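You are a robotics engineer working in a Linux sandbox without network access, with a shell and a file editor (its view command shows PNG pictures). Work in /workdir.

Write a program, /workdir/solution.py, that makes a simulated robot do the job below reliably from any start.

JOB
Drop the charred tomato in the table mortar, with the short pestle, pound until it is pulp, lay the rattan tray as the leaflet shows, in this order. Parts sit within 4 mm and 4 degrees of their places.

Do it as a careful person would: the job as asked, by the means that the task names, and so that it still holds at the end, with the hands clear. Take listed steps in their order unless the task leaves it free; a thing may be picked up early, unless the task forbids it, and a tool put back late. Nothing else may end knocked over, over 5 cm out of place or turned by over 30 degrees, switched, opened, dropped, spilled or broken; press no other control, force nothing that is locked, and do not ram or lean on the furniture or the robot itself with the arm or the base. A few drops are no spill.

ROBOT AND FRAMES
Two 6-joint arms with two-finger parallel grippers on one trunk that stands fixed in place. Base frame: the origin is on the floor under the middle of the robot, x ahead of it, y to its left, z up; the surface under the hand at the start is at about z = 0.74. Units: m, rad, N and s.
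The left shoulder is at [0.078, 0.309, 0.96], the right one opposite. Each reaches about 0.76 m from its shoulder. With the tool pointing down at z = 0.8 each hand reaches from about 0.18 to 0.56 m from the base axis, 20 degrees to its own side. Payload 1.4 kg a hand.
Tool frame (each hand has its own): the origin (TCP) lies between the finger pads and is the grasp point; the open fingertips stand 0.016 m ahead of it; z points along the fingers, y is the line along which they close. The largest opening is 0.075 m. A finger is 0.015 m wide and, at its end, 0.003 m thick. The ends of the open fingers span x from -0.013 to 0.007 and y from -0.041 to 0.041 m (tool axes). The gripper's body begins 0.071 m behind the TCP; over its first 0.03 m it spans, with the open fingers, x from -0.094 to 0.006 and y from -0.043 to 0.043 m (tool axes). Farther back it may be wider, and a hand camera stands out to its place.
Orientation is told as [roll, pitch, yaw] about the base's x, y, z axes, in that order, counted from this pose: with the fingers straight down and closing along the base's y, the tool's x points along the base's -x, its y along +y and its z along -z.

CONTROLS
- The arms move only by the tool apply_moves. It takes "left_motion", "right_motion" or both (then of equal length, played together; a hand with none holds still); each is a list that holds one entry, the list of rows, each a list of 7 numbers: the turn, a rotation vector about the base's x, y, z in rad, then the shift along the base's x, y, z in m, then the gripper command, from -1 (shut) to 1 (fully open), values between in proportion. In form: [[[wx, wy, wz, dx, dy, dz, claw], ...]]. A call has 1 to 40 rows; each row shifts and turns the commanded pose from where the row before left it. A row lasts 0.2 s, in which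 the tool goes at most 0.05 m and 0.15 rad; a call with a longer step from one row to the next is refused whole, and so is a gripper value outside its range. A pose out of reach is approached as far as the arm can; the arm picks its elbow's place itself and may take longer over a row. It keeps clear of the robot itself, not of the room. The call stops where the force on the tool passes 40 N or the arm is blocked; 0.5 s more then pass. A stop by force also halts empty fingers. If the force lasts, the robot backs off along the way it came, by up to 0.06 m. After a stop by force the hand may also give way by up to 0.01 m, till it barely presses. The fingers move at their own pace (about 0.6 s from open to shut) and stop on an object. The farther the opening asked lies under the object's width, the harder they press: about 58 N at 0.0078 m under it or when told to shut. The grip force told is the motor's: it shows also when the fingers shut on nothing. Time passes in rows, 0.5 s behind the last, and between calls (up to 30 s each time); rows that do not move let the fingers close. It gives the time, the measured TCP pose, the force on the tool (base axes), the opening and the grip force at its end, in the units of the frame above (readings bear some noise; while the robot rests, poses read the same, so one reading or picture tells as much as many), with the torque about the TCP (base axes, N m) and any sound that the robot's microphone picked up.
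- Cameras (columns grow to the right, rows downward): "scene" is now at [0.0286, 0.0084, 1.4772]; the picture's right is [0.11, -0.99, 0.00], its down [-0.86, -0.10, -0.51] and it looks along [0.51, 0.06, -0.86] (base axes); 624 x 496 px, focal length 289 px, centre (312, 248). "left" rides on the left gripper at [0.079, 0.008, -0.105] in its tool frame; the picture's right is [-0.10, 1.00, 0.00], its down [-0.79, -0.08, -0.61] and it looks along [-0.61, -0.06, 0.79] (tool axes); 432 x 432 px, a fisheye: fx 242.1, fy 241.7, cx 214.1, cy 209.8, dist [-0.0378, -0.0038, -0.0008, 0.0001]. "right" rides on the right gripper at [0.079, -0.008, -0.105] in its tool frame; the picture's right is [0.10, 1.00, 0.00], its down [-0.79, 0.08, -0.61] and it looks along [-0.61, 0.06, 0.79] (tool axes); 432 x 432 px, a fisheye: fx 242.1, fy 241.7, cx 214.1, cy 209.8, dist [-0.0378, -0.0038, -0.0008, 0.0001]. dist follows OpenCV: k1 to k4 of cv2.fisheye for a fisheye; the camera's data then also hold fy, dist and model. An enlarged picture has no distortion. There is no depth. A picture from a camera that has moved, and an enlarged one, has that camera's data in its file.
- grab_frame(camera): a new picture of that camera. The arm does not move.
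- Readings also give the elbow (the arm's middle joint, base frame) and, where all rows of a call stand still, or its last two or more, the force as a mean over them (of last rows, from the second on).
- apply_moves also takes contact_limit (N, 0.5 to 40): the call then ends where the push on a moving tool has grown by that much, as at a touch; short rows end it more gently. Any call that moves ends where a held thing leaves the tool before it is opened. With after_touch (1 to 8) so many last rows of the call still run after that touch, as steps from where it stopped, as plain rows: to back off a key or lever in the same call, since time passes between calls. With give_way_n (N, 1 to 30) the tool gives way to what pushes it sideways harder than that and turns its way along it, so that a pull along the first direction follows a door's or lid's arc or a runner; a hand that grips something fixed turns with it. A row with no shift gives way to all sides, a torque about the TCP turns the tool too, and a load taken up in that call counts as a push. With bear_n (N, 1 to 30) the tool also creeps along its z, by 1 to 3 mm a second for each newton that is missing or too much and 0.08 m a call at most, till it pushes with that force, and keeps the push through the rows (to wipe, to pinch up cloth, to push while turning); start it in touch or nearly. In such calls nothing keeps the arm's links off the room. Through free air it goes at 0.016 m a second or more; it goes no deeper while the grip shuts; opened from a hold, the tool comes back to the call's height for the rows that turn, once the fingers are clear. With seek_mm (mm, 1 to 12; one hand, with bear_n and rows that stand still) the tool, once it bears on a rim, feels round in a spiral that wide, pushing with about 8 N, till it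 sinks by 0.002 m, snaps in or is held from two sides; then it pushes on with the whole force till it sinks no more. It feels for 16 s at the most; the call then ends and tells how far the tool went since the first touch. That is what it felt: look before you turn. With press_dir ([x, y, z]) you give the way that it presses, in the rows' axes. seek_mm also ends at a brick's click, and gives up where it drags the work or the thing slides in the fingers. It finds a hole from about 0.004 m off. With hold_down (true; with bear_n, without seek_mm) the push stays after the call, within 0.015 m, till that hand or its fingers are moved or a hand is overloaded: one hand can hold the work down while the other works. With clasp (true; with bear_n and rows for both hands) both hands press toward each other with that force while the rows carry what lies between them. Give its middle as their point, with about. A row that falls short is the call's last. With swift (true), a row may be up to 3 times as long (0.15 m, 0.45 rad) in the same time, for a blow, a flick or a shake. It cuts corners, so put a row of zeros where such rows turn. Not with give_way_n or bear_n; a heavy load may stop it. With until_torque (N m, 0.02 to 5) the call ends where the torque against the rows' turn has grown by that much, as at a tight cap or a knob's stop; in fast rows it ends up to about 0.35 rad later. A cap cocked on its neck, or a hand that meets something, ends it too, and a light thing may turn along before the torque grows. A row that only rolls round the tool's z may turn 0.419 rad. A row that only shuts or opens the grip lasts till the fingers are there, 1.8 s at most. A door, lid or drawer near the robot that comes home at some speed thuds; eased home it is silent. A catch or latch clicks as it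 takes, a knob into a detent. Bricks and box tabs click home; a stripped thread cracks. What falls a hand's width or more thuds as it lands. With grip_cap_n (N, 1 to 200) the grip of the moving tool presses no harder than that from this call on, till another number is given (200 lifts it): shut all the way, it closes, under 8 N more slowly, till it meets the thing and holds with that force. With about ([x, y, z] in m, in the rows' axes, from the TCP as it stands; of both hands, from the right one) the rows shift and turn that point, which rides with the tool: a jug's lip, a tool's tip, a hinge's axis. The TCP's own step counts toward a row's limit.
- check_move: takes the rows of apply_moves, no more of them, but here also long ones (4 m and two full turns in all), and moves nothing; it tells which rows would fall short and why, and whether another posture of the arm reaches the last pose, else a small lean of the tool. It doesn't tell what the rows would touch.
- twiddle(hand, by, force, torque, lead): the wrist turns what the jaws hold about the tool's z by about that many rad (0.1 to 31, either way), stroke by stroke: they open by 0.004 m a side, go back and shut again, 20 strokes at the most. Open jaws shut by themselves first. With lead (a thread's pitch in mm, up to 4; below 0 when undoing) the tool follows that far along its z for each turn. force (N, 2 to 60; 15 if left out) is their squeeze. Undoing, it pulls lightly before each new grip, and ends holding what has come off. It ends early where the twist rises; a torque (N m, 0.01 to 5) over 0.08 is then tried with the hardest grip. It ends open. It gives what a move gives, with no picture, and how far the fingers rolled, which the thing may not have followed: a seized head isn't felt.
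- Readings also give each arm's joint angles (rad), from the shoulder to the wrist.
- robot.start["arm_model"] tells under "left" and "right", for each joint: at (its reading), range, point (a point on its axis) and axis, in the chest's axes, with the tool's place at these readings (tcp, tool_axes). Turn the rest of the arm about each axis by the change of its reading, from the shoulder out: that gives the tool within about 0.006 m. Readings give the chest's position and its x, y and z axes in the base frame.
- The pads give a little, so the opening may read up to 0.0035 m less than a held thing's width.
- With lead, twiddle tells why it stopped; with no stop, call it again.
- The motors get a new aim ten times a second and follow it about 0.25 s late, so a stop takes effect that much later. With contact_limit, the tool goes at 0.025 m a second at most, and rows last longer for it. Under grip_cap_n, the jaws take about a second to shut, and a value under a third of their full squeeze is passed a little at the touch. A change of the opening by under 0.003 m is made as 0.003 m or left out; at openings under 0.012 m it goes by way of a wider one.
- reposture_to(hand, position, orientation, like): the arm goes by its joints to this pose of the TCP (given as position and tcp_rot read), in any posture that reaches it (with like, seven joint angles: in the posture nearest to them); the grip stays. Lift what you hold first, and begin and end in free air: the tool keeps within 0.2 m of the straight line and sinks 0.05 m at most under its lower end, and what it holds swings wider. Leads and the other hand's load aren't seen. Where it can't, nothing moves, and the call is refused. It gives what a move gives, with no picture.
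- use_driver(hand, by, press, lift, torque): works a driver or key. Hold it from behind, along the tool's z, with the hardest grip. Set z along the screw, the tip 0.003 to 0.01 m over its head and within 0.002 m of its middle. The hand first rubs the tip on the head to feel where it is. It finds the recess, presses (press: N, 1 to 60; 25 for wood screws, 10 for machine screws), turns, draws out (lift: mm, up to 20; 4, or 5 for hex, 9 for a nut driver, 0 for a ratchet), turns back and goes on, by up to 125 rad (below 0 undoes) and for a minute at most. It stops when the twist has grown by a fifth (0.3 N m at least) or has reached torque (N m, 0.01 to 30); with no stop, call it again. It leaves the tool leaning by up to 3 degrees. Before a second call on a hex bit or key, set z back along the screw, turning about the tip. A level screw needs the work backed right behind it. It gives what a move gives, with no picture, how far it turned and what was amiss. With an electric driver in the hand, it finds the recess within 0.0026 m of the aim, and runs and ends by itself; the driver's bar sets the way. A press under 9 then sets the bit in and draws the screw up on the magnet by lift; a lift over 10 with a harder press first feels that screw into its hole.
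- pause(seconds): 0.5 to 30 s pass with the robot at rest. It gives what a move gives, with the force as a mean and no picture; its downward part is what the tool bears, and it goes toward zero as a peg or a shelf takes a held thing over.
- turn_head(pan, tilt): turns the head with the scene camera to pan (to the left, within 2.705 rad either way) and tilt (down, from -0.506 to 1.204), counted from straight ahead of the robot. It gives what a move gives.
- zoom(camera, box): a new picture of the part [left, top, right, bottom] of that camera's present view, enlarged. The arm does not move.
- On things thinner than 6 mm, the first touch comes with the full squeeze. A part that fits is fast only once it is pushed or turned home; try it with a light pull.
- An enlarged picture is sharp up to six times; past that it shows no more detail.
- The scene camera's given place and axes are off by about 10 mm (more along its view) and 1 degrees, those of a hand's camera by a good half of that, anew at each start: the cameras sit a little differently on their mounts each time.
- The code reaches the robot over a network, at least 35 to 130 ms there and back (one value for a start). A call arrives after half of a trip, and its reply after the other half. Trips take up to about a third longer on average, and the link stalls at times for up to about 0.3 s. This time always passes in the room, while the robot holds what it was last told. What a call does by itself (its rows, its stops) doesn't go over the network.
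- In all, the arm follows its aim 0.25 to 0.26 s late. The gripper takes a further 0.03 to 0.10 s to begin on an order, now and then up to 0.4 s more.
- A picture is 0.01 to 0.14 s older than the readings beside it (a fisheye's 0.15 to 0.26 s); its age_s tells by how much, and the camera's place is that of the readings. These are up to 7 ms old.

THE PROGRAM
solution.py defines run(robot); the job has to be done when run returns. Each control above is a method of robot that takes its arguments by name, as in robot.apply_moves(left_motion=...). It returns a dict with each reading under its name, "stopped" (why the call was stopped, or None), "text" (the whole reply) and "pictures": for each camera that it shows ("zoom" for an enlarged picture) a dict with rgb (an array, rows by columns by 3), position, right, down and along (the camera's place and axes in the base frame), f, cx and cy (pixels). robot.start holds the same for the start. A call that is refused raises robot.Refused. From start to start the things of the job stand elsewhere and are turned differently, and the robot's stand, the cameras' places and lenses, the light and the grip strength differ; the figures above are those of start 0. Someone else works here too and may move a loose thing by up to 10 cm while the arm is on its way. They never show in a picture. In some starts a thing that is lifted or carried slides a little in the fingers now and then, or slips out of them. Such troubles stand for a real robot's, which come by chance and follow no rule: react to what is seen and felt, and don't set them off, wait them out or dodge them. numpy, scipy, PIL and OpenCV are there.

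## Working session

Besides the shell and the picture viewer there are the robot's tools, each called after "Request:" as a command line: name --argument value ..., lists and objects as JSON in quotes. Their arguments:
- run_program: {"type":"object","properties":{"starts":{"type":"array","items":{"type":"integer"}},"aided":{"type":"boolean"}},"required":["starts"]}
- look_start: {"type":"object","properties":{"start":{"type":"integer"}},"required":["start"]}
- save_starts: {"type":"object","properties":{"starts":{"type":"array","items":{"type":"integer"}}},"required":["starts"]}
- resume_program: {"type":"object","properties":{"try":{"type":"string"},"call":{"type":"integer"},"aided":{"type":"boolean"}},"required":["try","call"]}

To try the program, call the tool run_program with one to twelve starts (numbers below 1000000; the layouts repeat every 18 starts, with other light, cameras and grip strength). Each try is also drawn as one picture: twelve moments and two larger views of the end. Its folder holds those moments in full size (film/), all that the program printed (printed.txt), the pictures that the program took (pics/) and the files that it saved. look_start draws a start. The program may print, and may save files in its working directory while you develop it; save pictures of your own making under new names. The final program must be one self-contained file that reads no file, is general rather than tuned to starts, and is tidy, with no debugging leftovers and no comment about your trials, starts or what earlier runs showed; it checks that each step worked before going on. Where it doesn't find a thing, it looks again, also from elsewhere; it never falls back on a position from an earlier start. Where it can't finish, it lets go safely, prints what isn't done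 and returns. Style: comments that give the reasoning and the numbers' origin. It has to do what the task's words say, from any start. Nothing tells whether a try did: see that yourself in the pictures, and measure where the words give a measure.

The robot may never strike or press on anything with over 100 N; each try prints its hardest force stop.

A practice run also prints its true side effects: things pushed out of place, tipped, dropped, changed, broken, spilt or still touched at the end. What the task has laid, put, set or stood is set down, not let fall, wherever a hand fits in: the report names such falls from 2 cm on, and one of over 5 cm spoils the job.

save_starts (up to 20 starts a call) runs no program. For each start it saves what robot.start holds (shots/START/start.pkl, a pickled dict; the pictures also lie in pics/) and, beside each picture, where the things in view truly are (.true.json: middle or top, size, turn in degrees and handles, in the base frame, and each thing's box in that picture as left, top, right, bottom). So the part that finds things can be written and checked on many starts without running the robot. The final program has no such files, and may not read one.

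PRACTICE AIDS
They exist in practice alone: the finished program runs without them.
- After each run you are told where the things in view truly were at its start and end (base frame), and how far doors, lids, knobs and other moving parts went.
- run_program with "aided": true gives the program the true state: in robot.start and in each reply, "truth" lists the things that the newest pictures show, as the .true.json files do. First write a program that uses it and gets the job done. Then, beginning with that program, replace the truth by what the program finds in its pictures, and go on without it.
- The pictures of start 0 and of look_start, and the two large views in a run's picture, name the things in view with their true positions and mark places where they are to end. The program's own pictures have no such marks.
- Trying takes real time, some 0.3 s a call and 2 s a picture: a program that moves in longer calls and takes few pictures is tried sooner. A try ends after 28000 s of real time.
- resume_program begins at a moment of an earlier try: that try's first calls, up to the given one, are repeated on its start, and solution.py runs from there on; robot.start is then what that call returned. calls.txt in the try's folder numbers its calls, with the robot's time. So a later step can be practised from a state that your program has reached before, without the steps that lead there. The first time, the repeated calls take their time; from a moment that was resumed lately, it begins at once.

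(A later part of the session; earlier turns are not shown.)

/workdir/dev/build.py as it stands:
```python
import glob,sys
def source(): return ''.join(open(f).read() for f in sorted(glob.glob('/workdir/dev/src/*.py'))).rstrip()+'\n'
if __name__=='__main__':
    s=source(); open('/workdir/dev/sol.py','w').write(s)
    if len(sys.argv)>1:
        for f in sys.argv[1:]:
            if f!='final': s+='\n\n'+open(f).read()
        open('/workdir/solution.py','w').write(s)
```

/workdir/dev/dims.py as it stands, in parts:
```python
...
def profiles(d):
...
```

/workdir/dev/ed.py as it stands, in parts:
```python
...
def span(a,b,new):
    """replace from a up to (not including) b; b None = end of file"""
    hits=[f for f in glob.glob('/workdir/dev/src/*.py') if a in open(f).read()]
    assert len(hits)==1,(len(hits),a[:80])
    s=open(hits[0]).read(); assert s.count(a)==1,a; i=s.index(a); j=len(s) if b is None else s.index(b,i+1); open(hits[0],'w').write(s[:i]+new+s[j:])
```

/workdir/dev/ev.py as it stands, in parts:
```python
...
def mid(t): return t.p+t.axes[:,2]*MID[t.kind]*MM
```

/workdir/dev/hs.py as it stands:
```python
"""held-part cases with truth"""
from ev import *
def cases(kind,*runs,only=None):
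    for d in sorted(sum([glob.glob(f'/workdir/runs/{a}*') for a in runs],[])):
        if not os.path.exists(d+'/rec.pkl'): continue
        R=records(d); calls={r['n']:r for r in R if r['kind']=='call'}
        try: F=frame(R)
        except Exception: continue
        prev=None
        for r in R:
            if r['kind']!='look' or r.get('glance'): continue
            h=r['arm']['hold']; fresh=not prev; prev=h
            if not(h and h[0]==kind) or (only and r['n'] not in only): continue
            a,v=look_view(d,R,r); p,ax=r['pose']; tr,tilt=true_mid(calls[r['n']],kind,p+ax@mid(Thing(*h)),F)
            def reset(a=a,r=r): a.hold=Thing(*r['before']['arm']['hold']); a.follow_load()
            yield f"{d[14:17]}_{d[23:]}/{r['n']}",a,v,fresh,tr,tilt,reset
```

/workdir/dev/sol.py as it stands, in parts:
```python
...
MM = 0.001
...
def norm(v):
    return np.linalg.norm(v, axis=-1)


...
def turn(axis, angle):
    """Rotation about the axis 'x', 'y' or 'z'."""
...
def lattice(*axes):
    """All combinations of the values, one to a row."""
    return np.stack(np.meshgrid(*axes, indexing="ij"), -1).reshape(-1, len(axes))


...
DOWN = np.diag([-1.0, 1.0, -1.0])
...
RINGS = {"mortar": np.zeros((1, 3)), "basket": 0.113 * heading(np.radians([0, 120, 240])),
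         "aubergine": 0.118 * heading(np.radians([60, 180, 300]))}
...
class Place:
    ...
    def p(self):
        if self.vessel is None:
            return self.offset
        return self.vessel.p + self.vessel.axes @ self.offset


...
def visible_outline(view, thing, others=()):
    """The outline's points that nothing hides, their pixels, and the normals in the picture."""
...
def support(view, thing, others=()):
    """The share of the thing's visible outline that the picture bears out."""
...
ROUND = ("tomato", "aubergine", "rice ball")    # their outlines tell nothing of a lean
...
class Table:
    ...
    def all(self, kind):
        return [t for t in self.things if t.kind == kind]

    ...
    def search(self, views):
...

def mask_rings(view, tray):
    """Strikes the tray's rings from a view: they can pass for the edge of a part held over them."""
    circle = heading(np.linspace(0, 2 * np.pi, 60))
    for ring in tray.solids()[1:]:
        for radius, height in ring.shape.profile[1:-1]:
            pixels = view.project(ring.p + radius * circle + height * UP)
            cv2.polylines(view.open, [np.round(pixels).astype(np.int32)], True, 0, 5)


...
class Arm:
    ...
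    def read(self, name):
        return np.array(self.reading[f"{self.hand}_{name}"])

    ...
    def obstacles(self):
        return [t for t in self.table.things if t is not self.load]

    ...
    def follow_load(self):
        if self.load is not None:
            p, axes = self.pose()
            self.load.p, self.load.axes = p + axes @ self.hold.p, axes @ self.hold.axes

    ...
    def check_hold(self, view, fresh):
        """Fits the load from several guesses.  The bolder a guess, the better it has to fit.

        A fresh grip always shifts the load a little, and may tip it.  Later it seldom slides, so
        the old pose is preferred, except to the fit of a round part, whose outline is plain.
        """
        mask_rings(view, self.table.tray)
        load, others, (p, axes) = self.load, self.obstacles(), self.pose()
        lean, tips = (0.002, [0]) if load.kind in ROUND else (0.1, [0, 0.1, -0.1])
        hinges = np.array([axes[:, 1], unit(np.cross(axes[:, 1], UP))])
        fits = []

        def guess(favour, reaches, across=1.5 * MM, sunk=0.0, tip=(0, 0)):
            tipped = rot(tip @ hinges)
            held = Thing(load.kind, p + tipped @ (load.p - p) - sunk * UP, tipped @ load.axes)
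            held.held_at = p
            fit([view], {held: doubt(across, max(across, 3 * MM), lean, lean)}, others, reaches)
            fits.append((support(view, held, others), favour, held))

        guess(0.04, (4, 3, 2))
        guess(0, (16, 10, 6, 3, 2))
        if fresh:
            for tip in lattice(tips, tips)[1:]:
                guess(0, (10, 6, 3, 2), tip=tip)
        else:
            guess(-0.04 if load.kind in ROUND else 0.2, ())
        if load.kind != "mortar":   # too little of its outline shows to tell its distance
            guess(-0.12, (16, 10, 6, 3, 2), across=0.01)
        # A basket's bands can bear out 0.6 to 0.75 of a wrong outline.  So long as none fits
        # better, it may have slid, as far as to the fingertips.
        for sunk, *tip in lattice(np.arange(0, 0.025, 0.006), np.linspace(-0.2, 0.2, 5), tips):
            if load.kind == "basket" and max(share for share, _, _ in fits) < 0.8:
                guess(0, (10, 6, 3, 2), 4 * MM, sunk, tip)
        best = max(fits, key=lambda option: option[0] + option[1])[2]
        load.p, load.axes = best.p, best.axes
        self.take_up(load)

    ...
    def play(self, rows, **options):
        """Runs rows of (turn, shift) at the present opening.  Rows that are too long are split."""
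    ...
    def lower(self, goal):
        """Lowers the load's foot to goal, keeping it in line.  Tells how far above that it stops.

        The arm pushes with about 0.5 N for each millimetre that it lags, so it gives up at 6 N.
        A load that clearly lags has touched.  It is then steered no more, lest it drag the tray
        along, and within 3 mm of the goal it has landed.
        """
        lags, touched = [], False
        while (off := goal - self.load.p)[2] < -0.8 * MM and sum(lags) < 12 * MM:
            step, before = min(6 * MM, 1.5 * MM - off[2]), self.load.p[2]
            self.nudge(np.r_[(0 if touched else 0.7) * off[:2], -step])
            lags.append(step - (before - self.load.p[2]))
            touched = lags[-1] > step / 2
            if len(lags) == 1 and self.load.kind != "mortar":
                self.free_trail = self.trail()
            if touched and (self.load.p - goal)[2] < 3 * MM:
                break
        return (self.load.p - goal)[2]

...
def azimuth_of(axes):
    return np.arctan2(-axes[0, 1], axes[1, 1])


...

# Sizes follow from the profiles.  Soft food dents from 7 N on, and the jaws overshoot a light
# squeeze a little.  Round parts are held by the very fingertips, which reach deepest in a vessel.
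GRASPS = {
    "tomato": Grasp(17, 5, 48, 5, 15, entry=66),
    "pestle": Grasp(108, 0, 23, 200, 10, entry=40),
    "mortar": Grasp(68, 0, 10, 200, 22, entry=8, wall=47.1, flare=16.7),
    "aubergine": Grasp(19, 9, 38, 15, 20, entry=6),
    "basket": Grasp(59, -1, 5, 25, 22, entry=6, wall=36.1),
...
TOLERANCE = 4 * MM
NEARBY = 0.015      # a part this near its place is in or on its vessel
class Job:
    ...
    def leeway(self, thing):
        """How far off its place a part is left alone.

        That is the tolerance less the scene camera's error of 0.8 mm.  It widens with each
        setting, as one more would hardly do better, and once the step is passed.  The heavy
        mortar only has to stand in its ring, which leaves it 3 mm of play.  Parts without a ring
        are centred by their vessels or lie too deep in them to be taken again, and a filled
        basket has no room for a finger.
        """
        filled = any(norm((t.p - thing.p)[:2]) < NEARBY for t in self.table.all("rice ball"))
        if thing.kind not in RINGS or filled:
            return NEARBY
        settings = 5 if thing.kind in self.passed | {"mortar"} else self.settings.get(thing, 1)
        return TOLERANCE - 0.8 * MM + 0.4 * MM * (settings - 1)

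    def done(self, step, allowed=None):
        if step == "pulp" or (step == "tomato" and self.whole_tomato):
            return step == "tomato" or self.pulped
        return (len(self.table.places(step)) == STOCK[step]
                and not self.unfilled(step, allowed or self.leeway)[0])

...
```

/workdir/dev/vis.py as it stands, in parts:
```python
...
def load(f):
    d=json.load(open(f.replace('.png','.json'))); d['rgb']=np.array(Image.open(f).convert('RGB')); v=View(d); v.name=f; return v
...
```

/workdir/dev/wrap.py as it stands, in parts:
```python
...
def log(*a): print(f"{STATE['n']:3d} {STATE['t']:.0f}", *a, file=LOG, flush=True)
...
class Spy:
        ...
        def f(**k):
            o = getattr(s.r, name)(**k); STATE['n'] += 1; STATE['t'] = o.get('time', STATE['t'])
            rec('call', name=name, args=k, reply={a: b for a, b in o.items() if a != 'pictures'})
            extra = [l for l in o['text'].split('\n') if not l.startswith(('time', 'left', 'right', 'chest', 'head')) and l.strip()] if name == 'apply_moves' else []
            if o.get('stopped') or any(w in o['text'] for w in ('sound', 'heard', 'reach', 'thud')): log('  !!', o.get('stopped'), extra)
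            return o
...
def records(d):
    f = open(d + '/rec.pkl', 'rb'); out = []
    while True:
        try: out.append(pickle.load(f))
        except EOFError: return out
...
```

```bash
cd /workdir/dev; OMP_NUM_THREADS=1 M=2.4 python t24.py basket 015 016 019 021 022 2>/dev/null;  OMP_NUM_THREADS=1 M=2.4 python t24.py "rice ball" 016 019 021 022 2>/dev/null; for r in 022_start51 021_start47; do grep -n "held\|DONE\|PICK\|glance" /workdir/runs/$r/log.txt | awk '/PICK/{b=""} {b=b"\n"$0} /DONE aubergine/{ if ($0 ~ /\[ *-?[2-9]/ || $0 ~ / -?[2-9]\.[0-9]* +-?0\. *\]/) print b}' | cut -c1-130; done; cat show.py
```

```text
015_start25 l 1 az-30 T0 e0.4 hold(-0.1,0.3) low(2.4,-0.2) rel(3.8,-0.7) true(3.8,-0.4) seen(3.5,-0.5)
015_start36 l 1 az-29 T1 e0.6 hold(0.3,-0.0) low(1.1,0.4) rel(1.1,0.4) true(2.7,-1.5) seen(3.1,-2.2)
015_start38 l 1 az-24 T1 e0.2 hold(-0.4,0.7) low(1.8,0.4) rel(1.6,0.7) true(2.6,1.1) seen(2.7,0.2)
015_start40 l 1 az-25 T1 e0.5 hold(-1.0,-0.2) low(1.5,0.1) rel(3.7,-0.0) true(2.5,-0.2) seen(3.2,-0.8)
016_start25 l 1 az-23 T1 e0.3 hold(-0.1,0.2) low(0.6,-1.2) rel(0.6,-1.2) true(0.2,-2.5) seen(0.5,-2.2)
019_start102 l 1 az-25 T1 e0.3 hold(0.6,-0.1) low(2.4,0.6) rel(2.4,0.6) true(2.6,0.1) seen(3.0,0.1)
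019_start107 l -1 az-49 T1 e0.2 hold(-0.7,0.0) low(0.5,-0.2) rel(0.5,-0.2) true(0.4,2.6) seen(0.5,2.6)
021_start102 l 1 az-25 T2 e0.3 hold(-0.2,-0.2) low(3.3,0.5) rel(3.5,0.5) true(2.6,0.1) seen(3.2,0.2)
021_start102 l 1 az-25 T5 e0.2 hold(0.5,0.3) low(5.3,0.8) rel(8.3,0.9) true(7.9,0.4) seen(11.2,0.6)
021_start47 l -1 az-56 T1 e0.1 hold(0.4,0.0) low(1.9,-0.4) rel(1.9,-0.4) true(3.1,-0.8) seen(3.4,-0.2)
021_start48 l 1 az-29 T1 e0.5 hold(0.1,-0.8) low(1.6,0.3) rel(1.6,0.3) true(2.4,-1.3) seen(2.6,-1.4)
021_start50 l 1 az-33 T0 e0.8 hold(-0.1,0.7) low(1.6,0.2) rel(1.6,0.2) true(3.4,-1.9) seen(2.9,-1.9)
021_start50 l 1 az-33 T2 e0.0 hold(-0.1,0.0) low(2.8,-0.2) rel(4.0,0.1) true(3.2,0.4) seen(3.4,-0.2)
021_start54 l 1 az-30 T2 e0.2 hold(-0.3,-0.1) low(3.6,0.5) rel(3.7,0.5) true(3.2,-0.3) seen(3.5,-0.1)
021_start54 l 1 az-30 T0 e0.2 hold(-0.4,0.4) low(2.7,0.3) rel(2.7,0.3) true(3.2,-0.3) seen(2.9,-0.4)
021_start56 l 1 az-26 T2 e0.1 hold(0.9,1.0) low(3.0,0.1) rel(3.0,0.1) true(3.4,-0.3) seen(3.7,-0.6)
021_start56 l 1 az-32 T3 e0.4 hold(0.8,0.6) low(3.9,1.0) rel(4.3,0.9) true(3.0,0.9) seen(3.3,0.3)
022_start65 r -1 az23 T0 e0.8 hold(0.1,0.0) low(3.2,0.9) rel(3.5,1.1) true(3.0,0.2) seen(2.8,0.6)
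022_start66 l 1 az-30 T2 e0.2 hold(0.9,-0.5) low(3.1,0.3) rel(2.9,0.4) true(3.3,-0.7) seen(3.2,-0.6)
022_start83 l -1 az-51 T2 e0.2 hold(1.0,-0.0) low(3.9,-0.6) rel(5.6,-1.1) true(4.7,-0.9) seen(8.0,-0.6)
022_start84 l 1 az-29 T0 e0.3 hold(-1.0,0.6) low(2.0,0.2) rel(3.7,1.0) true(2.6,0.3) seen(3.3,0.3)
022_start84 l 1 az-29 T0 e0.4 hold(-1.0,0.2) low(3.0,0.3) rel(5.5,0.8) true(2.6,0.2) seen(3.1,0.7)
134 mean [-0.43  0.01  0.81  0.06  0.96  0.08  0.59 -0.07  0.9  -0.15 -0.07  0.5 ] 
std [0.54 0.38 1.09 0.43 1.42 0.47 1.46 0.76 1.63 0.96 0.43 0.42]
true radius sorted top [3.06 3.09 3.18 3.18 3.2  3.23 3.32 3.46 3.84 3.88 4.82 7.94] seen [ 3.26  3.27  3.35  3.36  3.42  3.49  3.55  3.56  3.76  3.8   8.07 11.22]
016_start25 r 1 az31 T0 e0.1 hold(-0.1,0.8) low(0.1,-0.4) rel(0.7,0.4) true(2.1,1.4) seen(1.0,0.9)
016_start44 r 1 az38 T0 e0.2 hold(1.0,0.6) low(-0.9,0.2) rel(0.1,0.3) true(4.3,2.7) seen(2.4,1.6)
022_start52 r 1 az30 T0 e0.2 hold(-0.0,0.2) low(-0.0,-0.4) rel(-0.2,0.7) true(2.1,2.4) seen(1.7,2.5)
93 mean [-0.01  0.38  0.02  0.04 -0.01  0.24  0.1   0.68  0.06  0.44 -0.15  0.35] 
std [0.5  0.33 0.79 0.43 0.38 0.4  0.99 0.78 0.87 0.75 0.63 0.4 ]
true radius sorted top [1.85 1.94 1.94 2.03 2.17 2.2  2.22 2.3  2.35 2.57 3.15 5.04] seen [1.7  1.7  1.71 1.91 1.92 2.   2.02 2.02 2.31 2.58 2.94 3.01]

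132:183 284 PICK right aubergine [ 591.7 -239.1  745. ] tilt 27
140:192 300   look [-0.5  0.4 -0.6] [ 0. -0.  0.] held [-2.8 -0.2 -2.3] [ 0. -0. -0.] lean 1.0
143:194 304   look [ 0.7 -0.9  0.2] [-0.1 -0.1 -0.1] held [-0.1  0.3  0.3] [-0. -0.  0.] lean 0.3
145:196 306   look [-0.1  0.2  0.1] [-0. -0.  0.] held [ 1.6 -0.7 -3.4] [-0. -0.  0.] lean 0.1
148:201 311   glance [ 0.3 -0.3 -0.2] [0.  0.1 0.1]
152:207 320 DONE aubergine [2.1 2.1 0. ]

153:207 320 PICK right aubergine [ 590.8 -314.   745. ] tilt 21
161:215 335   look [-0.3  0.3 -0.5] [-0. -0. -0.] held [-2.8  0.7 -2.9] [-0. -0. -0.] lean 0.8
164:217 342   look [ 0.1 -0.5  0.4] [ 0.   0.1 -0. ] held [-0.5  0.5  0.9] [-0. -0.  0.] lean 0.3
166:219 345   look [ 0.1  0.  -0.1] [-0.1  0.   0. ] held [-2.  -0.1  3.9] [0. 0. 0.] lean 0.2
169:224 349   glance [-0.4  0.4 -0.3] [-0.1 -0.   0.1]
171:227 352   glance [-0.6  0.4 -0. ] [0.  0.1 0. ]
173:232 356   glance [-0.7  0.2  0.2] [-0.   0.1  0.2]
177:241 368 DONE aubergine [-2.  -2.2 -0. ]

142:199 304 PICK right aubergine [ 636.1 -515.5  745. ] tilt 36
150:207 319   look [ 0.1  0.1 -0.4] [ 0. -0. -0.] held [-2.2 -0.1 -3.5] [ 0. -0. -0.] lean 1.2
153:209 327   look [-0.4 -1.3  0.2] [-0.   0.1 -0.1] held [ 0.6  0.6 -0.3] [-0. -0. -0.] lean 0.1
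155:211 329   look [-0.1  0.5 -0. ] [0. 0. 0.] held [ 1.3 -6.8 -7.1] [0. 0. 0.] lean 0.1
158:216 334   glance [-0.1 -0.3  0.2] [-0.1  0.  -0. ]
160:218 336   glance [ 0.1  0.1 -0.1] [-0.  -0.1  0. ]
162:220 338   glance [ 0.1 -0.2  0. ] [ 0.  0. -0.]
166:226 346 DONE aubergine [ 2.4  7.9 -0. ]
"""show.py scale cols run:n[,n..] ..."""
from tools import *
scale=float(sys.argv[1]); ims=[]
for arg in sys.argv[3:]:
    d,ns=arg.split(':'); R=records(d)
    for n in ns.split(','):
        raw=n.endswith('r'); n=int(n.rstrip('r'))
        r=[r for r in R if r['kind']=='look' and r['n']==n]; rv=[r for r in R if r['kind']=='review' and r['first']<=n<=r['n']]
        if r and not raw: a,v=look_view(d,R,r[0]); im=overlay(v,a.table.things,scale,a.load)[:int(340*scale)]
        elif rv and not raw: T=table_from(d,R,rv[0],rv[0]['table'],n); v=T.picture(); im=overlay(v,T.things,scale*.692)
        else:
            im=npic(d,n)['rgb']; k=scale*432/im.shape[1]; im=cv2.resize(im,None,fx=k,fy=k,interpolation=cv2.INTER_CUBIC if k>1 else cv2.INTER_AREA)[:int(343*scale)]
        ims.append(label(im,n))
mont(ims,int(sys.argv[2]))
```

```bash
cd /workdir/dev; cat > t25.py <<'EOF'
"""steps of lowering, in (along azimuth, side, up)"""
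from ev import *
import re
kind=sys.argv[1]; lo,hi=map(float,sys.argv[2].split('-'))
vec=lambda l:np.array(re.search(r'\[(.*?)\]',l)[1].split(),float)
for d in sorted(sum([glob.glob(f'/workdir/runs/{a}*') for a in sys.argv[3:]],[])):
    R=records(d); calls={r['n']:r for r in R if r['kind']=='call'}; L=open(d+'/log.txt').read().split('\n'); k=None
    for i,l in enumerate(L):
        if 'PICK' in l: hand,k=l.split()[3:5]
        if '  lower' in l and k==kind:
            n=int(l.split()[0]); c=int(l.split()[3]); rp=lambda j:calls[j]['reply']; r,p,y=rp(n)[hand+'_tcp_rot']; ax=turn('z',y)@turn('y',p)@turn('x',r)@DOWN; tilt=np.degrees(np.arccos(-ax[2,2]))
            if not lo<tilt<=hi or vec(next(x for x in L[i::-1] if ' PUT' in x))[2]<800: continue
            hold=[r for r in R if r['kind']=='look' and r['n']<n][-1]['arm']['hold'][1]
            def P(j): r,p,y=rp(j)[hand+'_tcp_rot']; return (np.array(rp(j)[hand+'_position'])+turn('z',y)@turn('y',p)@turn('x',r)@DOWN@hold)*1e3
            B=turn('z',azimuth_of(ax)); o=vec(l)-P(n); f=lambda v:'(%.1f,%.1f)'%tuple((v@B)[[0,2]])
            print(d[23:],'%.0f'%tilt,f(P(n-c)+o),*['>'+f(np.array(calls[j]['args'][hand+'_motion'][0][0][3:6])*1e3)+'='+f(P(j)+o) for j in range(n-c+1,n+1)])
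EOF
python t25.py basket 38-70 021 022 | cut -c1-200; echo; python t25.py basket 0-38 022_start5 | head -8| cut -c1-200
```

```text
101 47 (-1.4,11.7) >(0.8,-6.0)=(-1.2,8.1) >(0.7,-6.0)=(-0.4,0.9) >(0.3,-2.5)=(1.5,1.0)
102 48 (0.4,13.5) >(-0.4,-6.0)=(-1.1,7.6) >(0.6,-6.0)=(0.5,6.2) >(0.0,-6.0)=(1.7,1.2) >(-1.2,-2.7)=(3.3,1.3)
102 50 (0.6,14.8) >(-0.6,-6.0)=(0.3,11.0) >(-0.3,-6.0)=(0.6,5.9) >(-0.5,-6.0)=(2.7,3.7) >(0.0,-5.1)=(5.3,3.8)
102 50 (0.0,12.9) >(-0.1,-6.0)=(0.2,7.8) >(-0.2,-6.0)=(-0.1,1.8) >(0.1,-3.3)=(0.8,0.3)

51 30 (-0.9,12.8) >(0.7,-6.0)=(1.3,11.3) >(0.0,-6.0)=(1.3,5.7) >(-0.9,-6.0)=(0.5,-0.5)
51 31 (-0.3,10.8) >(0.2,-6.0)=(1.5,8.7) >(0.0,-6.0)=(2.1,4.0) >(-1.5,-5.5)=(0.9,0.1)
51 30 (0.1,11.0) >(-0.0,-6.0)=(0.1,5.6) >(0.0,-6.0)=(0.8,0.1)Traceback (most recent call last):
  File "/workdir/dev/t25.py", line 16, in <module>
    print(d[23:],'%.0f'%tilt,f(P(n-c)+o),*['>'+f(np.array(calls[j]['args'][hand+'_motion'][0][0][3:6])*1e3)+'='+f(P(j)+o) for j in range(n-c+1,n+1)])
                               ~^^^^^
  File "/workdir/dev/t25.py", line 14, in P
    def P(j): r,p,y=rp(j)[hand+'_tcp_rot']; return (np.array(rp(j)[hand+'_position'])+turn('z',y)@turn('y',p)@turn('x',r)@DOWN@hold)*1e3
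                    ~~~~~^^^^^^^^^^^^^^^^^
KeyError: 'left_tcp_rot'
Traceback (most recent call last):
  File "/workdir/dev/t25.py", line 16, in <module>
    print(d[23:],'%.0f'%tilt,f(P(n-c)+o),*['>'+f(np.array(calls[j]['args'][hand+'_motion'][0][0][3:6])*1e3)+'='+f(P(j)+o) for j in range(n-c+1,n+1)])
                               ~^^^^^
  File "/workdir/dev/t25.py", line 14, in P
    def P(j): r,p,y=rp(j)[hand+'_tcp_rot']; return (np.array(rp(j)[hand+'_position'])+turn('z',y)@turn('y',p)@turn('x',r)@DOWN@hold)*1e3
                    ~~~~~^^^^^^^^^^^^^^^^^
KeyError: 'left_tcp_rot'
```

```bash
cd /workdir/dev; python show.py 1.0 4 021_start47:209,211,211r 022_start51:196
```

```text
(no output)
```

View /tmp/a.png

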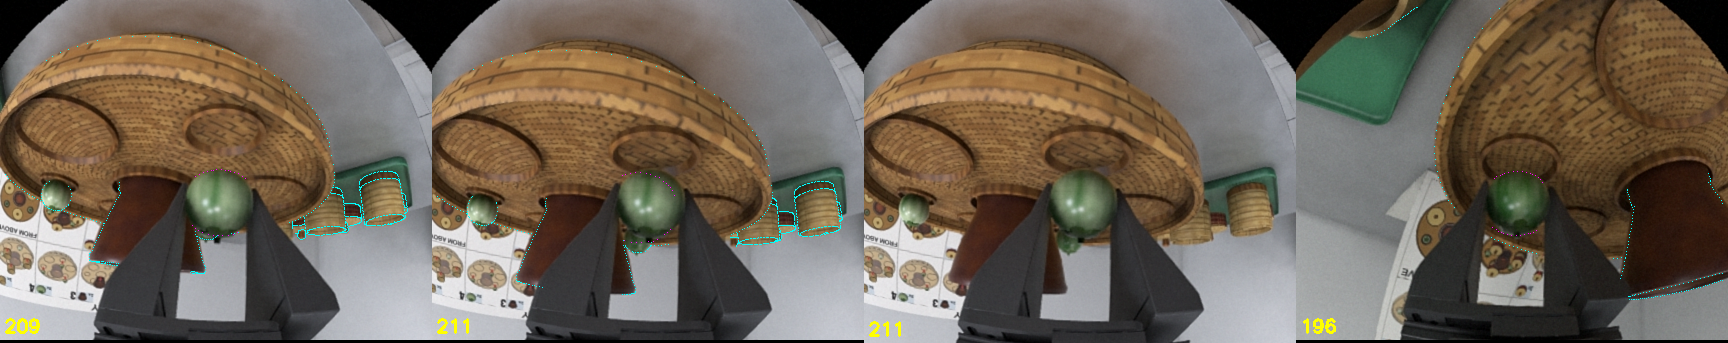

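```bash
cd /workdir/dev; sed -i "s/rp=lambda j:calls\[j\]\['reply'\];/rp=lambda j:calls[j]['reply'] if calls[j]['name']=='apply_moves' else rp(j-1);/" t25.py; python t25.py basket 38-70 021 022 | cut -c1-200 | tail -n +5; echo; python t25.py lid 44-70 022 | cut -c1-230 | head -6
```

```text
45 39 (0.7,16.4) >(-0.6,-6.0)=(-0.3,10.1) >(0.2,-6.0)=(0.5,6.0) >(-0.4,-6.0)=(0.4,0.0)
47 41 (0.1,13.5) >(-0.1,-6.0)=(2.4,13.2) >(0.0,-6.0)=(1.3,6.7) >(-1.0,-6.0)=(0.9,1.0) >(-0.7,-2.4)=(1.1,0.1)
47 50 (-0.4,16.7) >(0.1,-6.0)=(-0.6,10.4) >(0.3,-6.0)=(-0.1,2.3) >(0.1,-3.9)=(1.9,1.7)
48 46 (-0.5,10.8) >(0.2,-6.0)=(1.1,9.5) >(0.0,-6.0)=(-0.1,1.0) >(0.0,-2.5)=(1.6,0.3)
50 45 (0.3,13.7) >(-0.2,-6.0)=(0.9,11.1) >(0.0,-6.0)=(-0.8,3.5) >(0.6,-5.1)=(1.6,2.4)
50 49 (-0.4,13.6) >(0.2,-6.0)=(0.6,11.5) >(0.0,-6.0)=(-0.4,4.8) >(0.2,-6.0)=(1.3,3.6) >(0.0,-5.1)=(2.7,1.1)
54 51 (-0.4,10.9) >(0.2,-6.0)=(-0.1,6.7) >(0.0,-6.0)=(0.1,3.7) >(0.0,-5.4)=(1.8,1.0) >(-1.2,-2.6)=(3.7,0.5)
54 52 (-0.6,9.3) >(0.4,-6.0)=(2.3,10.1) >(0.0,-6.0)=(1.0,3.2) >(-0.7,-4.8)=(2.7,2.4)
56 45 (-0.6,14.3) >(0.3,-6.0)=(-0.2,9.3) >(0.1,-6.0)=(0.4,2.7) >(-0.3,-4.2)=(3.0,2.5)
56 45 (-0.2,12.1) >(0.1,-6.0)=(-0.8,7.2) >(0.5,-6.0)=(0.3,3.4) >(-0.3,-4.9)=(3.9,2.6)
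46 45 (-0.5,13.4) >(0.3,-6.0)=(-0.1,8.1) >(0.0,-6.0)=(1.2,1.0) >(-0.9,-2.5)=(1.8,0.2)
52 39 (-0.7,11.6) >(0.4,-6.0)=(0.6,8.1) >(-0.5,-6.0)=(-0.9,0.4)
55 39 (-0.4,12.7) >(0.2,-6.0)=(0.5,10.0) >(0.0,-6.0)=(1.4,6.2) >(-1.0,-6.0)=(1.1,1.8) >(-0.8,-3.3)=(1.5,0.5)
65 40 (-0.5,9.0) >(0.3,-6.0)=(-0.5,5.2) >(0.3,-6.0)=(1.8,4.1) >(0.0,-5.7)=(3.2,0.1)
65 48 (0.2,12.6) >(-0.4,-6.0)=(-1.2,5.9) >(0.7,-6.0)=(-1.3,2.0) >(0.8,-3.6)=(0.3,-0.2)
66 49 (-0.9,12.1) >(0.5,-6.0)=(0.6,5.7) >(-0.5,-6.0)=(2.5,2.3) >(-1.8,-3.8)=(3.1,1.6)
66 53 (-0.0,14.9) >(-0.1,-6.0)=(0.8,13.0) >(0.0,-6.0)=(1.0,9.3) >(-0.7,-6.0)=(1.2,5.9) >(-0.9,-6.0)=(1.2,0.6)
68 40 (-0.2,10.9) >(0.1,-6.0)=(-0.4,7.1) >(0.3,-6.0)=(0.2,1.4) >(-0.2,-2.9)=(0.9,-0.4)
72 43 (-0.7,13.8) >(0.4,-6.0)=(-2.7,1.5) >(1.8,-3.2)=(1.7,6.9) >(0.0,-6.0)=(2.3,0.6)
83 41 (-1.0,9.7) >(0.6,-6.0)=(0.9,8.4) >(0.0,-6.0)=(1.4,2.7) >(-1.0,-4.2)=(1.3,-0.1)
83 52 (-0.8,10.7) >(0.4,-6.0)=(0.2,7.9) >(0.0,-6.0)=(1.0,6.1) >(0.0,-6.0)=(3.1,2.8) >(-2.2,-4.3)=(3.9,2.9)
84 48 (0.6,14.7) >(-0.5,-6.0)=(-2.2,4.9) >(1.5,-6.0)=(0.1,4.6) >(0.0,-6.0)=(2.0,1.8)
84 52 (0.0,14.5) >(-0.1,-6.0)=(-2.1,7.9) >(1.4,-6.0)=(0.5,8.7) >(0.0,-6.0)=(1.9,3.5) >(-1.4,-5.1)=(3.0,0.3)

46 47 (-0.3,34.8) >(0.1,-6.0)=(-0.1,32.0) >(0.0,-6.0)=(0.1,26.1) >(-0.2,-6.0)=(0.5,22.2) >(-0.4,-6.0)=(1.3,18.2) >(-1.0,-6.0)=(0.2,9.8) >(-0.1,-6.0)=(0.1,6.3) >(-0.1,-6.0)=(0.1,1.3) >(-0.1,-2.8)=(0.1,-1.3)
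65 48 (-0.4,34.0) >(0.1,-6.0)=(-0.6,28.5) >(0.2,-6.0)=(0.4,23.1) >(-0.4,-6.0)=(1.1,19.0) >(-0.9,-6.0)=(1.1,14.1) >(-0.9,-6.0)=(0.6,7.9) >(-0.5,-6.0)=(0.7,2.9) >(-0.5,-4.4)=(-0.3,-0.1)
65 53 (-0.7,34.7) >(-0.1,-6.0)=(0.3,33.2) >(0.0,-6.0)=(0.1,27.4) >(-0.5,-6.0)=(1.2,22.3) >(-1.2,-6.0)=(2.0,16.2) >(-1.7,-6.0)=(1.2,13.9) >(0.0,-6.0)=(1.1,10.1) >(-1.0,-6.0)=(-0.4,2.5) >(0.2,-4.0)=(-0.3,-1.0)
66 55 (-0.9,34.3) >(0.3,-6.0)=(0.1,28.7) >(-0.4,-6.0)=(-0.4,20.5) >(0.0,-6.0)=(0.4,16.9) >(-0.5,-6.0)=(0.4,11.6) >(-0.4,-6.0)=(0.0,4.3) >(-0.1,-5.8)=(1.0,1.4)
68 47 (0.4,35.4) >(-0.4,-6.0)=(0.0,29.7) >(-0.1,-6.0)=(0.3,24.4) >(-0.3,-6.0)=(1.1,19.8) >(-0.8,-6.0)=(1.5,14.8) >(-1.1,-6.0)=(0.1,7.6) >(-0.1,-6.0)=(0.3,3.4) >(-0.2,-4.9)=(0.2,0.6)
72 59 (-0.8,36.3) >(0.3,-6.0)=(0.7,34.7) >(0.0,-6.0)=(1.1,31.0) >(-0.9,-6.0)=(-0.0,23.0) >(-0.1,-6.0)=(0.2,19.2) >(-0.2,-6.0)=(-0.2,13.0) >(0.1,-6.0)=(0.9,8.6) >(-0.7,-6.0)=(0.4,1.6) >(-0.3,-3.3)=(1.9,1.9)
```

```bash
cd /workdir/dev; cat > t26.py <<'EOF'
from hs import *
rows=[];k=0
for name,a,v,fresh,tr,tilt,reset in cases(sys.argv[1],*sys.argv[2:]):
    k=0 if fresh else k+1
    new=(tr-mid(a.load))*1e3; reset(); old=(tr-mid(a.load))*1e3; n0=len(visible_outline(v,a.load,a.obstacles())[0]); mask_rings(v,a.table.tray); n1=len(visible_outline(v,a.load,a.obstacles())[0])
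    rows.append((k,n0,n1,norm(old[:2]),norm(new[:2]),support(v,a.load,a.obstacles())))
    if k and max(rows[-1][3:5])>2.2: print(name,np.array(rows[-1]))
A=np.array(rows)
for k in (0,1,2): print(k,(A[:,0]==k).sum(),np.nanmean(A[A[:,0]==k],0),np.nanpercentile(A[A[:,0]==k],95,axis=0)[3:5])
EOF
OMP_NUM_THREADS=1 timeout 550 python t26.py aubergine 016 019 021 022
```

```text
016_28/186 [ 2.   29.   29.    1.53  2.7   0.62]
016_42/171 [ 1.   26.   12.    0.2   3.16  0.75]
016_42/173 [ 2.   29.   23.    2.98  1.18  0.65]
019_101/192 [ 2.   25.   14.    1.8   2.24  0.79]
019_102/195 [ 2.   31.   31.    2.2   2.62  0.87]
019_102/248 [ 1.   31.   12.    3.97  3.12  0.25]
019_102/250 [ 2.   32.   21.    2.88  2.26  0.86]
019_106/174 [ 2.   32.   18.    2.46  2.84  0.94]
021_102/202 [ 2.   29.   29.    1.84  2.74  0.69]
021_102/257 [ 2.   27.   20.    2.68  1.46  0.7 ]
021_47/211 [ 2.   26.    3.    1.39  9.55  0.  ]
021_48/179 [ 2.   25.   25.    2.18  2.86  0.92]
021_50/162 [ 2.   33.   33.    1.73  2.46  0.85]
021_50/251 [ 2.   27.   17.    2.42  1.35  0.82]
021_54/151 [ 2.   26.   26.    2.1   2.89  0.73]
022_51/153 [ 2.   31.   31.    3.04  3.07  0.61]
022_51/196 [ 2.   29.   17.    0.82  3.81  0.71]
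022_51/219 [ 2.   30.   18.    0.37  3.07  0.83]
022_65/195 [ 1.   32.   18.    2.61  1.73  0.67]
022_65/219 [ 1.   29.   22.    3.13  0.41  0.55]
022_66/182 [ 1.   27.   27.    2.12  2.31  0.81]
022_66/184 [ 2.   27.   27.    2.3   3.07  0.85]
022_66/232 [ 1.   25.   21.    1.59  2.54  0.71]
022_68/153 [ 2.   29.   29.    1.59  2.9   0.66]
022_72/151 [ 2.   26.   26.    1.6   2.49  0.85]
022_84/200 [ 2.   33.   33.    2.5   3.34  0.88]
0 124 [ 0.   30.9  30.21  1.25  0.98  0.29] [2.73 2.02]
1 124 [ 1.   28.9  23.02  1.04  0.98  0.8 ] [1.99 1.96]
2 124 [ 2.   29.05 20.1   1.05  1.27  0.75] [2.4 2.9]
```

```bash
cd /workdir/dev; cat > /tmp/e.py <<'EOF'
import sys; sys.path.insert(0,"/workdir/dev"); from ed import *
sub('''        along, and within 3 mm of the goal it has landed.
        """
        lags, touched = [], False
        while (off := goal - self.load.p)[2] < -0.8 * MM and sum(lags) < 12 * MM:
            step, before = min(6 * MM, 1.5 * MM - off[2]), self.load.p[2]
''','''        along, and within 3 mm of the goal it has landed.  A basket is not pressed down at all:
        the leaning wrist would give, and skid it outward.
        """
        lags, touched = [], False
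        short = (3.8 if self.load.kind == "basket" else 0.8) * MM
        while (off := goal - self.load.p)[2] < -short and sum(lags) < 12 * MM:
            step, before = min(6 * MM, 2.3 * MM - short - off[2]), self.load.p[2]
''')
span('''        A fresh grip always shifts''','''        mask_rings(view''','''        A fresh grip always shifts the load a little, and may tip it.  Later it seldom slides, so
        the old pose is preferred, except for soft food, which is held very lightly.
        """
''')
sub('''        guess(0.04, (4, 3, 2))
        guess(0, (16, 10, 6, 3, 2))
        if fresh:
            for tip in lattice(tips, tips)[1:]:
                guess(0, (10, 6, 3, 2), tip=tip)
        else:
            guess(-0.04 if load.kind in ROUND else 0.2, ())
''','''        guess(0.2 if GRASPS[load.kind].force > DENTING and not fresh else -0.04, ())
        guess(0.04, (4, 3, 2))
        guess(0, (16, 10, 6, 3, 2))
        for tip in lattice(tips, tips)[1:] if fresh else ():
            guess(0, (10, 6, 3, 2), tip=tip)
''')
sub("key=lambda option: option[0] + option[1])[2]","key=lambda option: option[0] and option[0] + option[1])[2]")
sub('''# Sizes follow from the profiles.  Soft food dents from 7 N on, and the jaws overshoot a light
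# squeeze a little.  Round parts are held by the very fingertips, which reach deepest in a vessel.
''','''DENTING = 7     # N, from which soft food keeps a dent; the jaws overshoot a light squeeze a little
# Sizes follow from the profiles.  Round parts are held by the very fingertips, which reach deepest
# in a vessel.
''')
span('''        That is the tolerance less the scene''','''    def done(''','''        The scene camera errs by 0.5 mm, and seldom by 1.4 mm, so at first that much is taken off
        the tolerance.  It widens with each setting, as one more would hardly do better, and once
        the step is passed.  The heavy mortar only has to stand in its ring, which leaves it 3.5 mm
        of play.  Parts without a ring are centred by their vessels or lie too deep in them to be
        taken again, and a filled basket has no room for a finger.
        """
        filled = any(norm((t.p - thing.p)[:2]) < NEARBY for t in self.table.all("rice ball"))
        if thing.kind not in RINGS or filled:
            return NEARBY
        if thing.kind in self.passed | {"mortar"}:
            return TOLERANCE + 0.8 * MM
        return TOLERANCE - 1.4 * MM + 0.5 * MM * (self.settings.get(thing, 1) - 1)

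''')
EOF
python /tmp/e.py; python build.py wrap.py; python tidy.py; cat > t27.py <<'EOF'
"""sequential re-run of check_hold"""
from hs import *
E=[];k=0
for name,a,v,fresh,tr,tilt,reset in cases(sys.argv[1],*sys.argv[2:]):
    k=0 if fresh else k+1; old=(tr-mid(a.load))*1e3; reset()
    if k: a.hold=h; a.follow_load()
    a.check_hold(v,fresh); h=a.hold; new=(tr-mid(a.load))*1e3; E.append((k,norm(old[:2]),norm(new[:2])))
    if E[-1][2]>2.6: print(name,k,old,new)
A=np.array(E)
for k in (0,1,2): print(k,(A[:,0]==k).sum(),np.nanmean(A[A[:,0]==k],0),np.nanpercentile(A[A[:,0]==k],95,axis=0))
EOF
export OMP_NUM_THREADS=1; (timeout 500 python t27.py aubergine 016 019 021 022 > /tmp/o1 2>&1 &  timeout 500 python t27.py "rice ball" 021 022 > /tmp/o2 2>&1; timeout 200 python t27.py mortar 021 022 >> /tmp/o2 2>&1; wait); cat /tmp/o1 /tmp/o2
```

```text
Counter()
019_102/246 0 [-4.57 -1.68  0.45] [-4.57 -1.68  0.45]
019_102/248 1 [-2.3  -2.1   3.21] [-2.3  -2.1   3.21]
019_102/250 2 [-1.74 -1.44  2.71] [-2.12 -1.94  3.47]
021_54/175 0 [-2.34  2.17  2.11] [-2.34  2.17  2.11]
022_51/153 2 [-3.03 -0.49  0.06] [-3.21 -0.65  0.56]
022_65/193 0 [-2.65 -0.07  0.93] [-2.65 -0.07  0.93]
022_65/195 1 [-1.58 -0.71  1.24] [-2.2  -1.4   0.78]
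022_65/217 0 [-2.28  1.74 -0.01] [-2.28  1.74 -0.01]
022_68/153 2 [-2.61 -1.27  0.65] [-2.61 -1.27  0.65]
022_84/200 2 [-2.95 -1.56  0.81] [-2.12 -1.74  0.21]
0 124 [0.   0.98 0.98] [0.   2.02 2.02]
1 124 [1.   0.98 0.98] [1.   1.96 1.94]
2 124 [2.   1.27 1.04] [2.   2.9  2.11]
0 79 [0.   1.05 1.05] [0.   1.94 1.94]
1 79 [1.   0.69 0.69] [1.  1.2 1.2]
2 79 [2.   0.77 0.77] [2.   1.53 1.53]
021_102/141 2 [ 1.46  2.39 -0.17] [ 1.46  2.39 -0.17]
021_48/129 0 [ 1.   2.9 -3.1] [ 1.   2.9 -3.1]
021_50/134 2 [ 1.01 -2.57  0.59] [ 1.01 -2.57  0.59]
021_56/125 1 [ 1.14  2.76 -0.14] [ 1.14  2.76 -0.14]
022_52/130 1 [1.53 2.56 0.5 ] [1.53 2.56 0.5 ]
022_52/132 2 [1.61 2.32 0.11] [1.61 2.32 0.11]
022_72/121 0 [-0.6   3.05  1.13] [-0.6   3.05  1.13]
0 20 [0.   1.03 1.03] [0.   3.07 3.07]
1 20 [1.   1.11 1.11] [1.   2.99 2.99]
2 20 [2.  1.2 1.2] [2.  2.8 2.8]
```

```bash
cd /workdir/dev; OMP_NUM_THREADS=1 python smoke.py 2 | tail -3
```

```text
smoke end 251 calls 506 s; real 53
```

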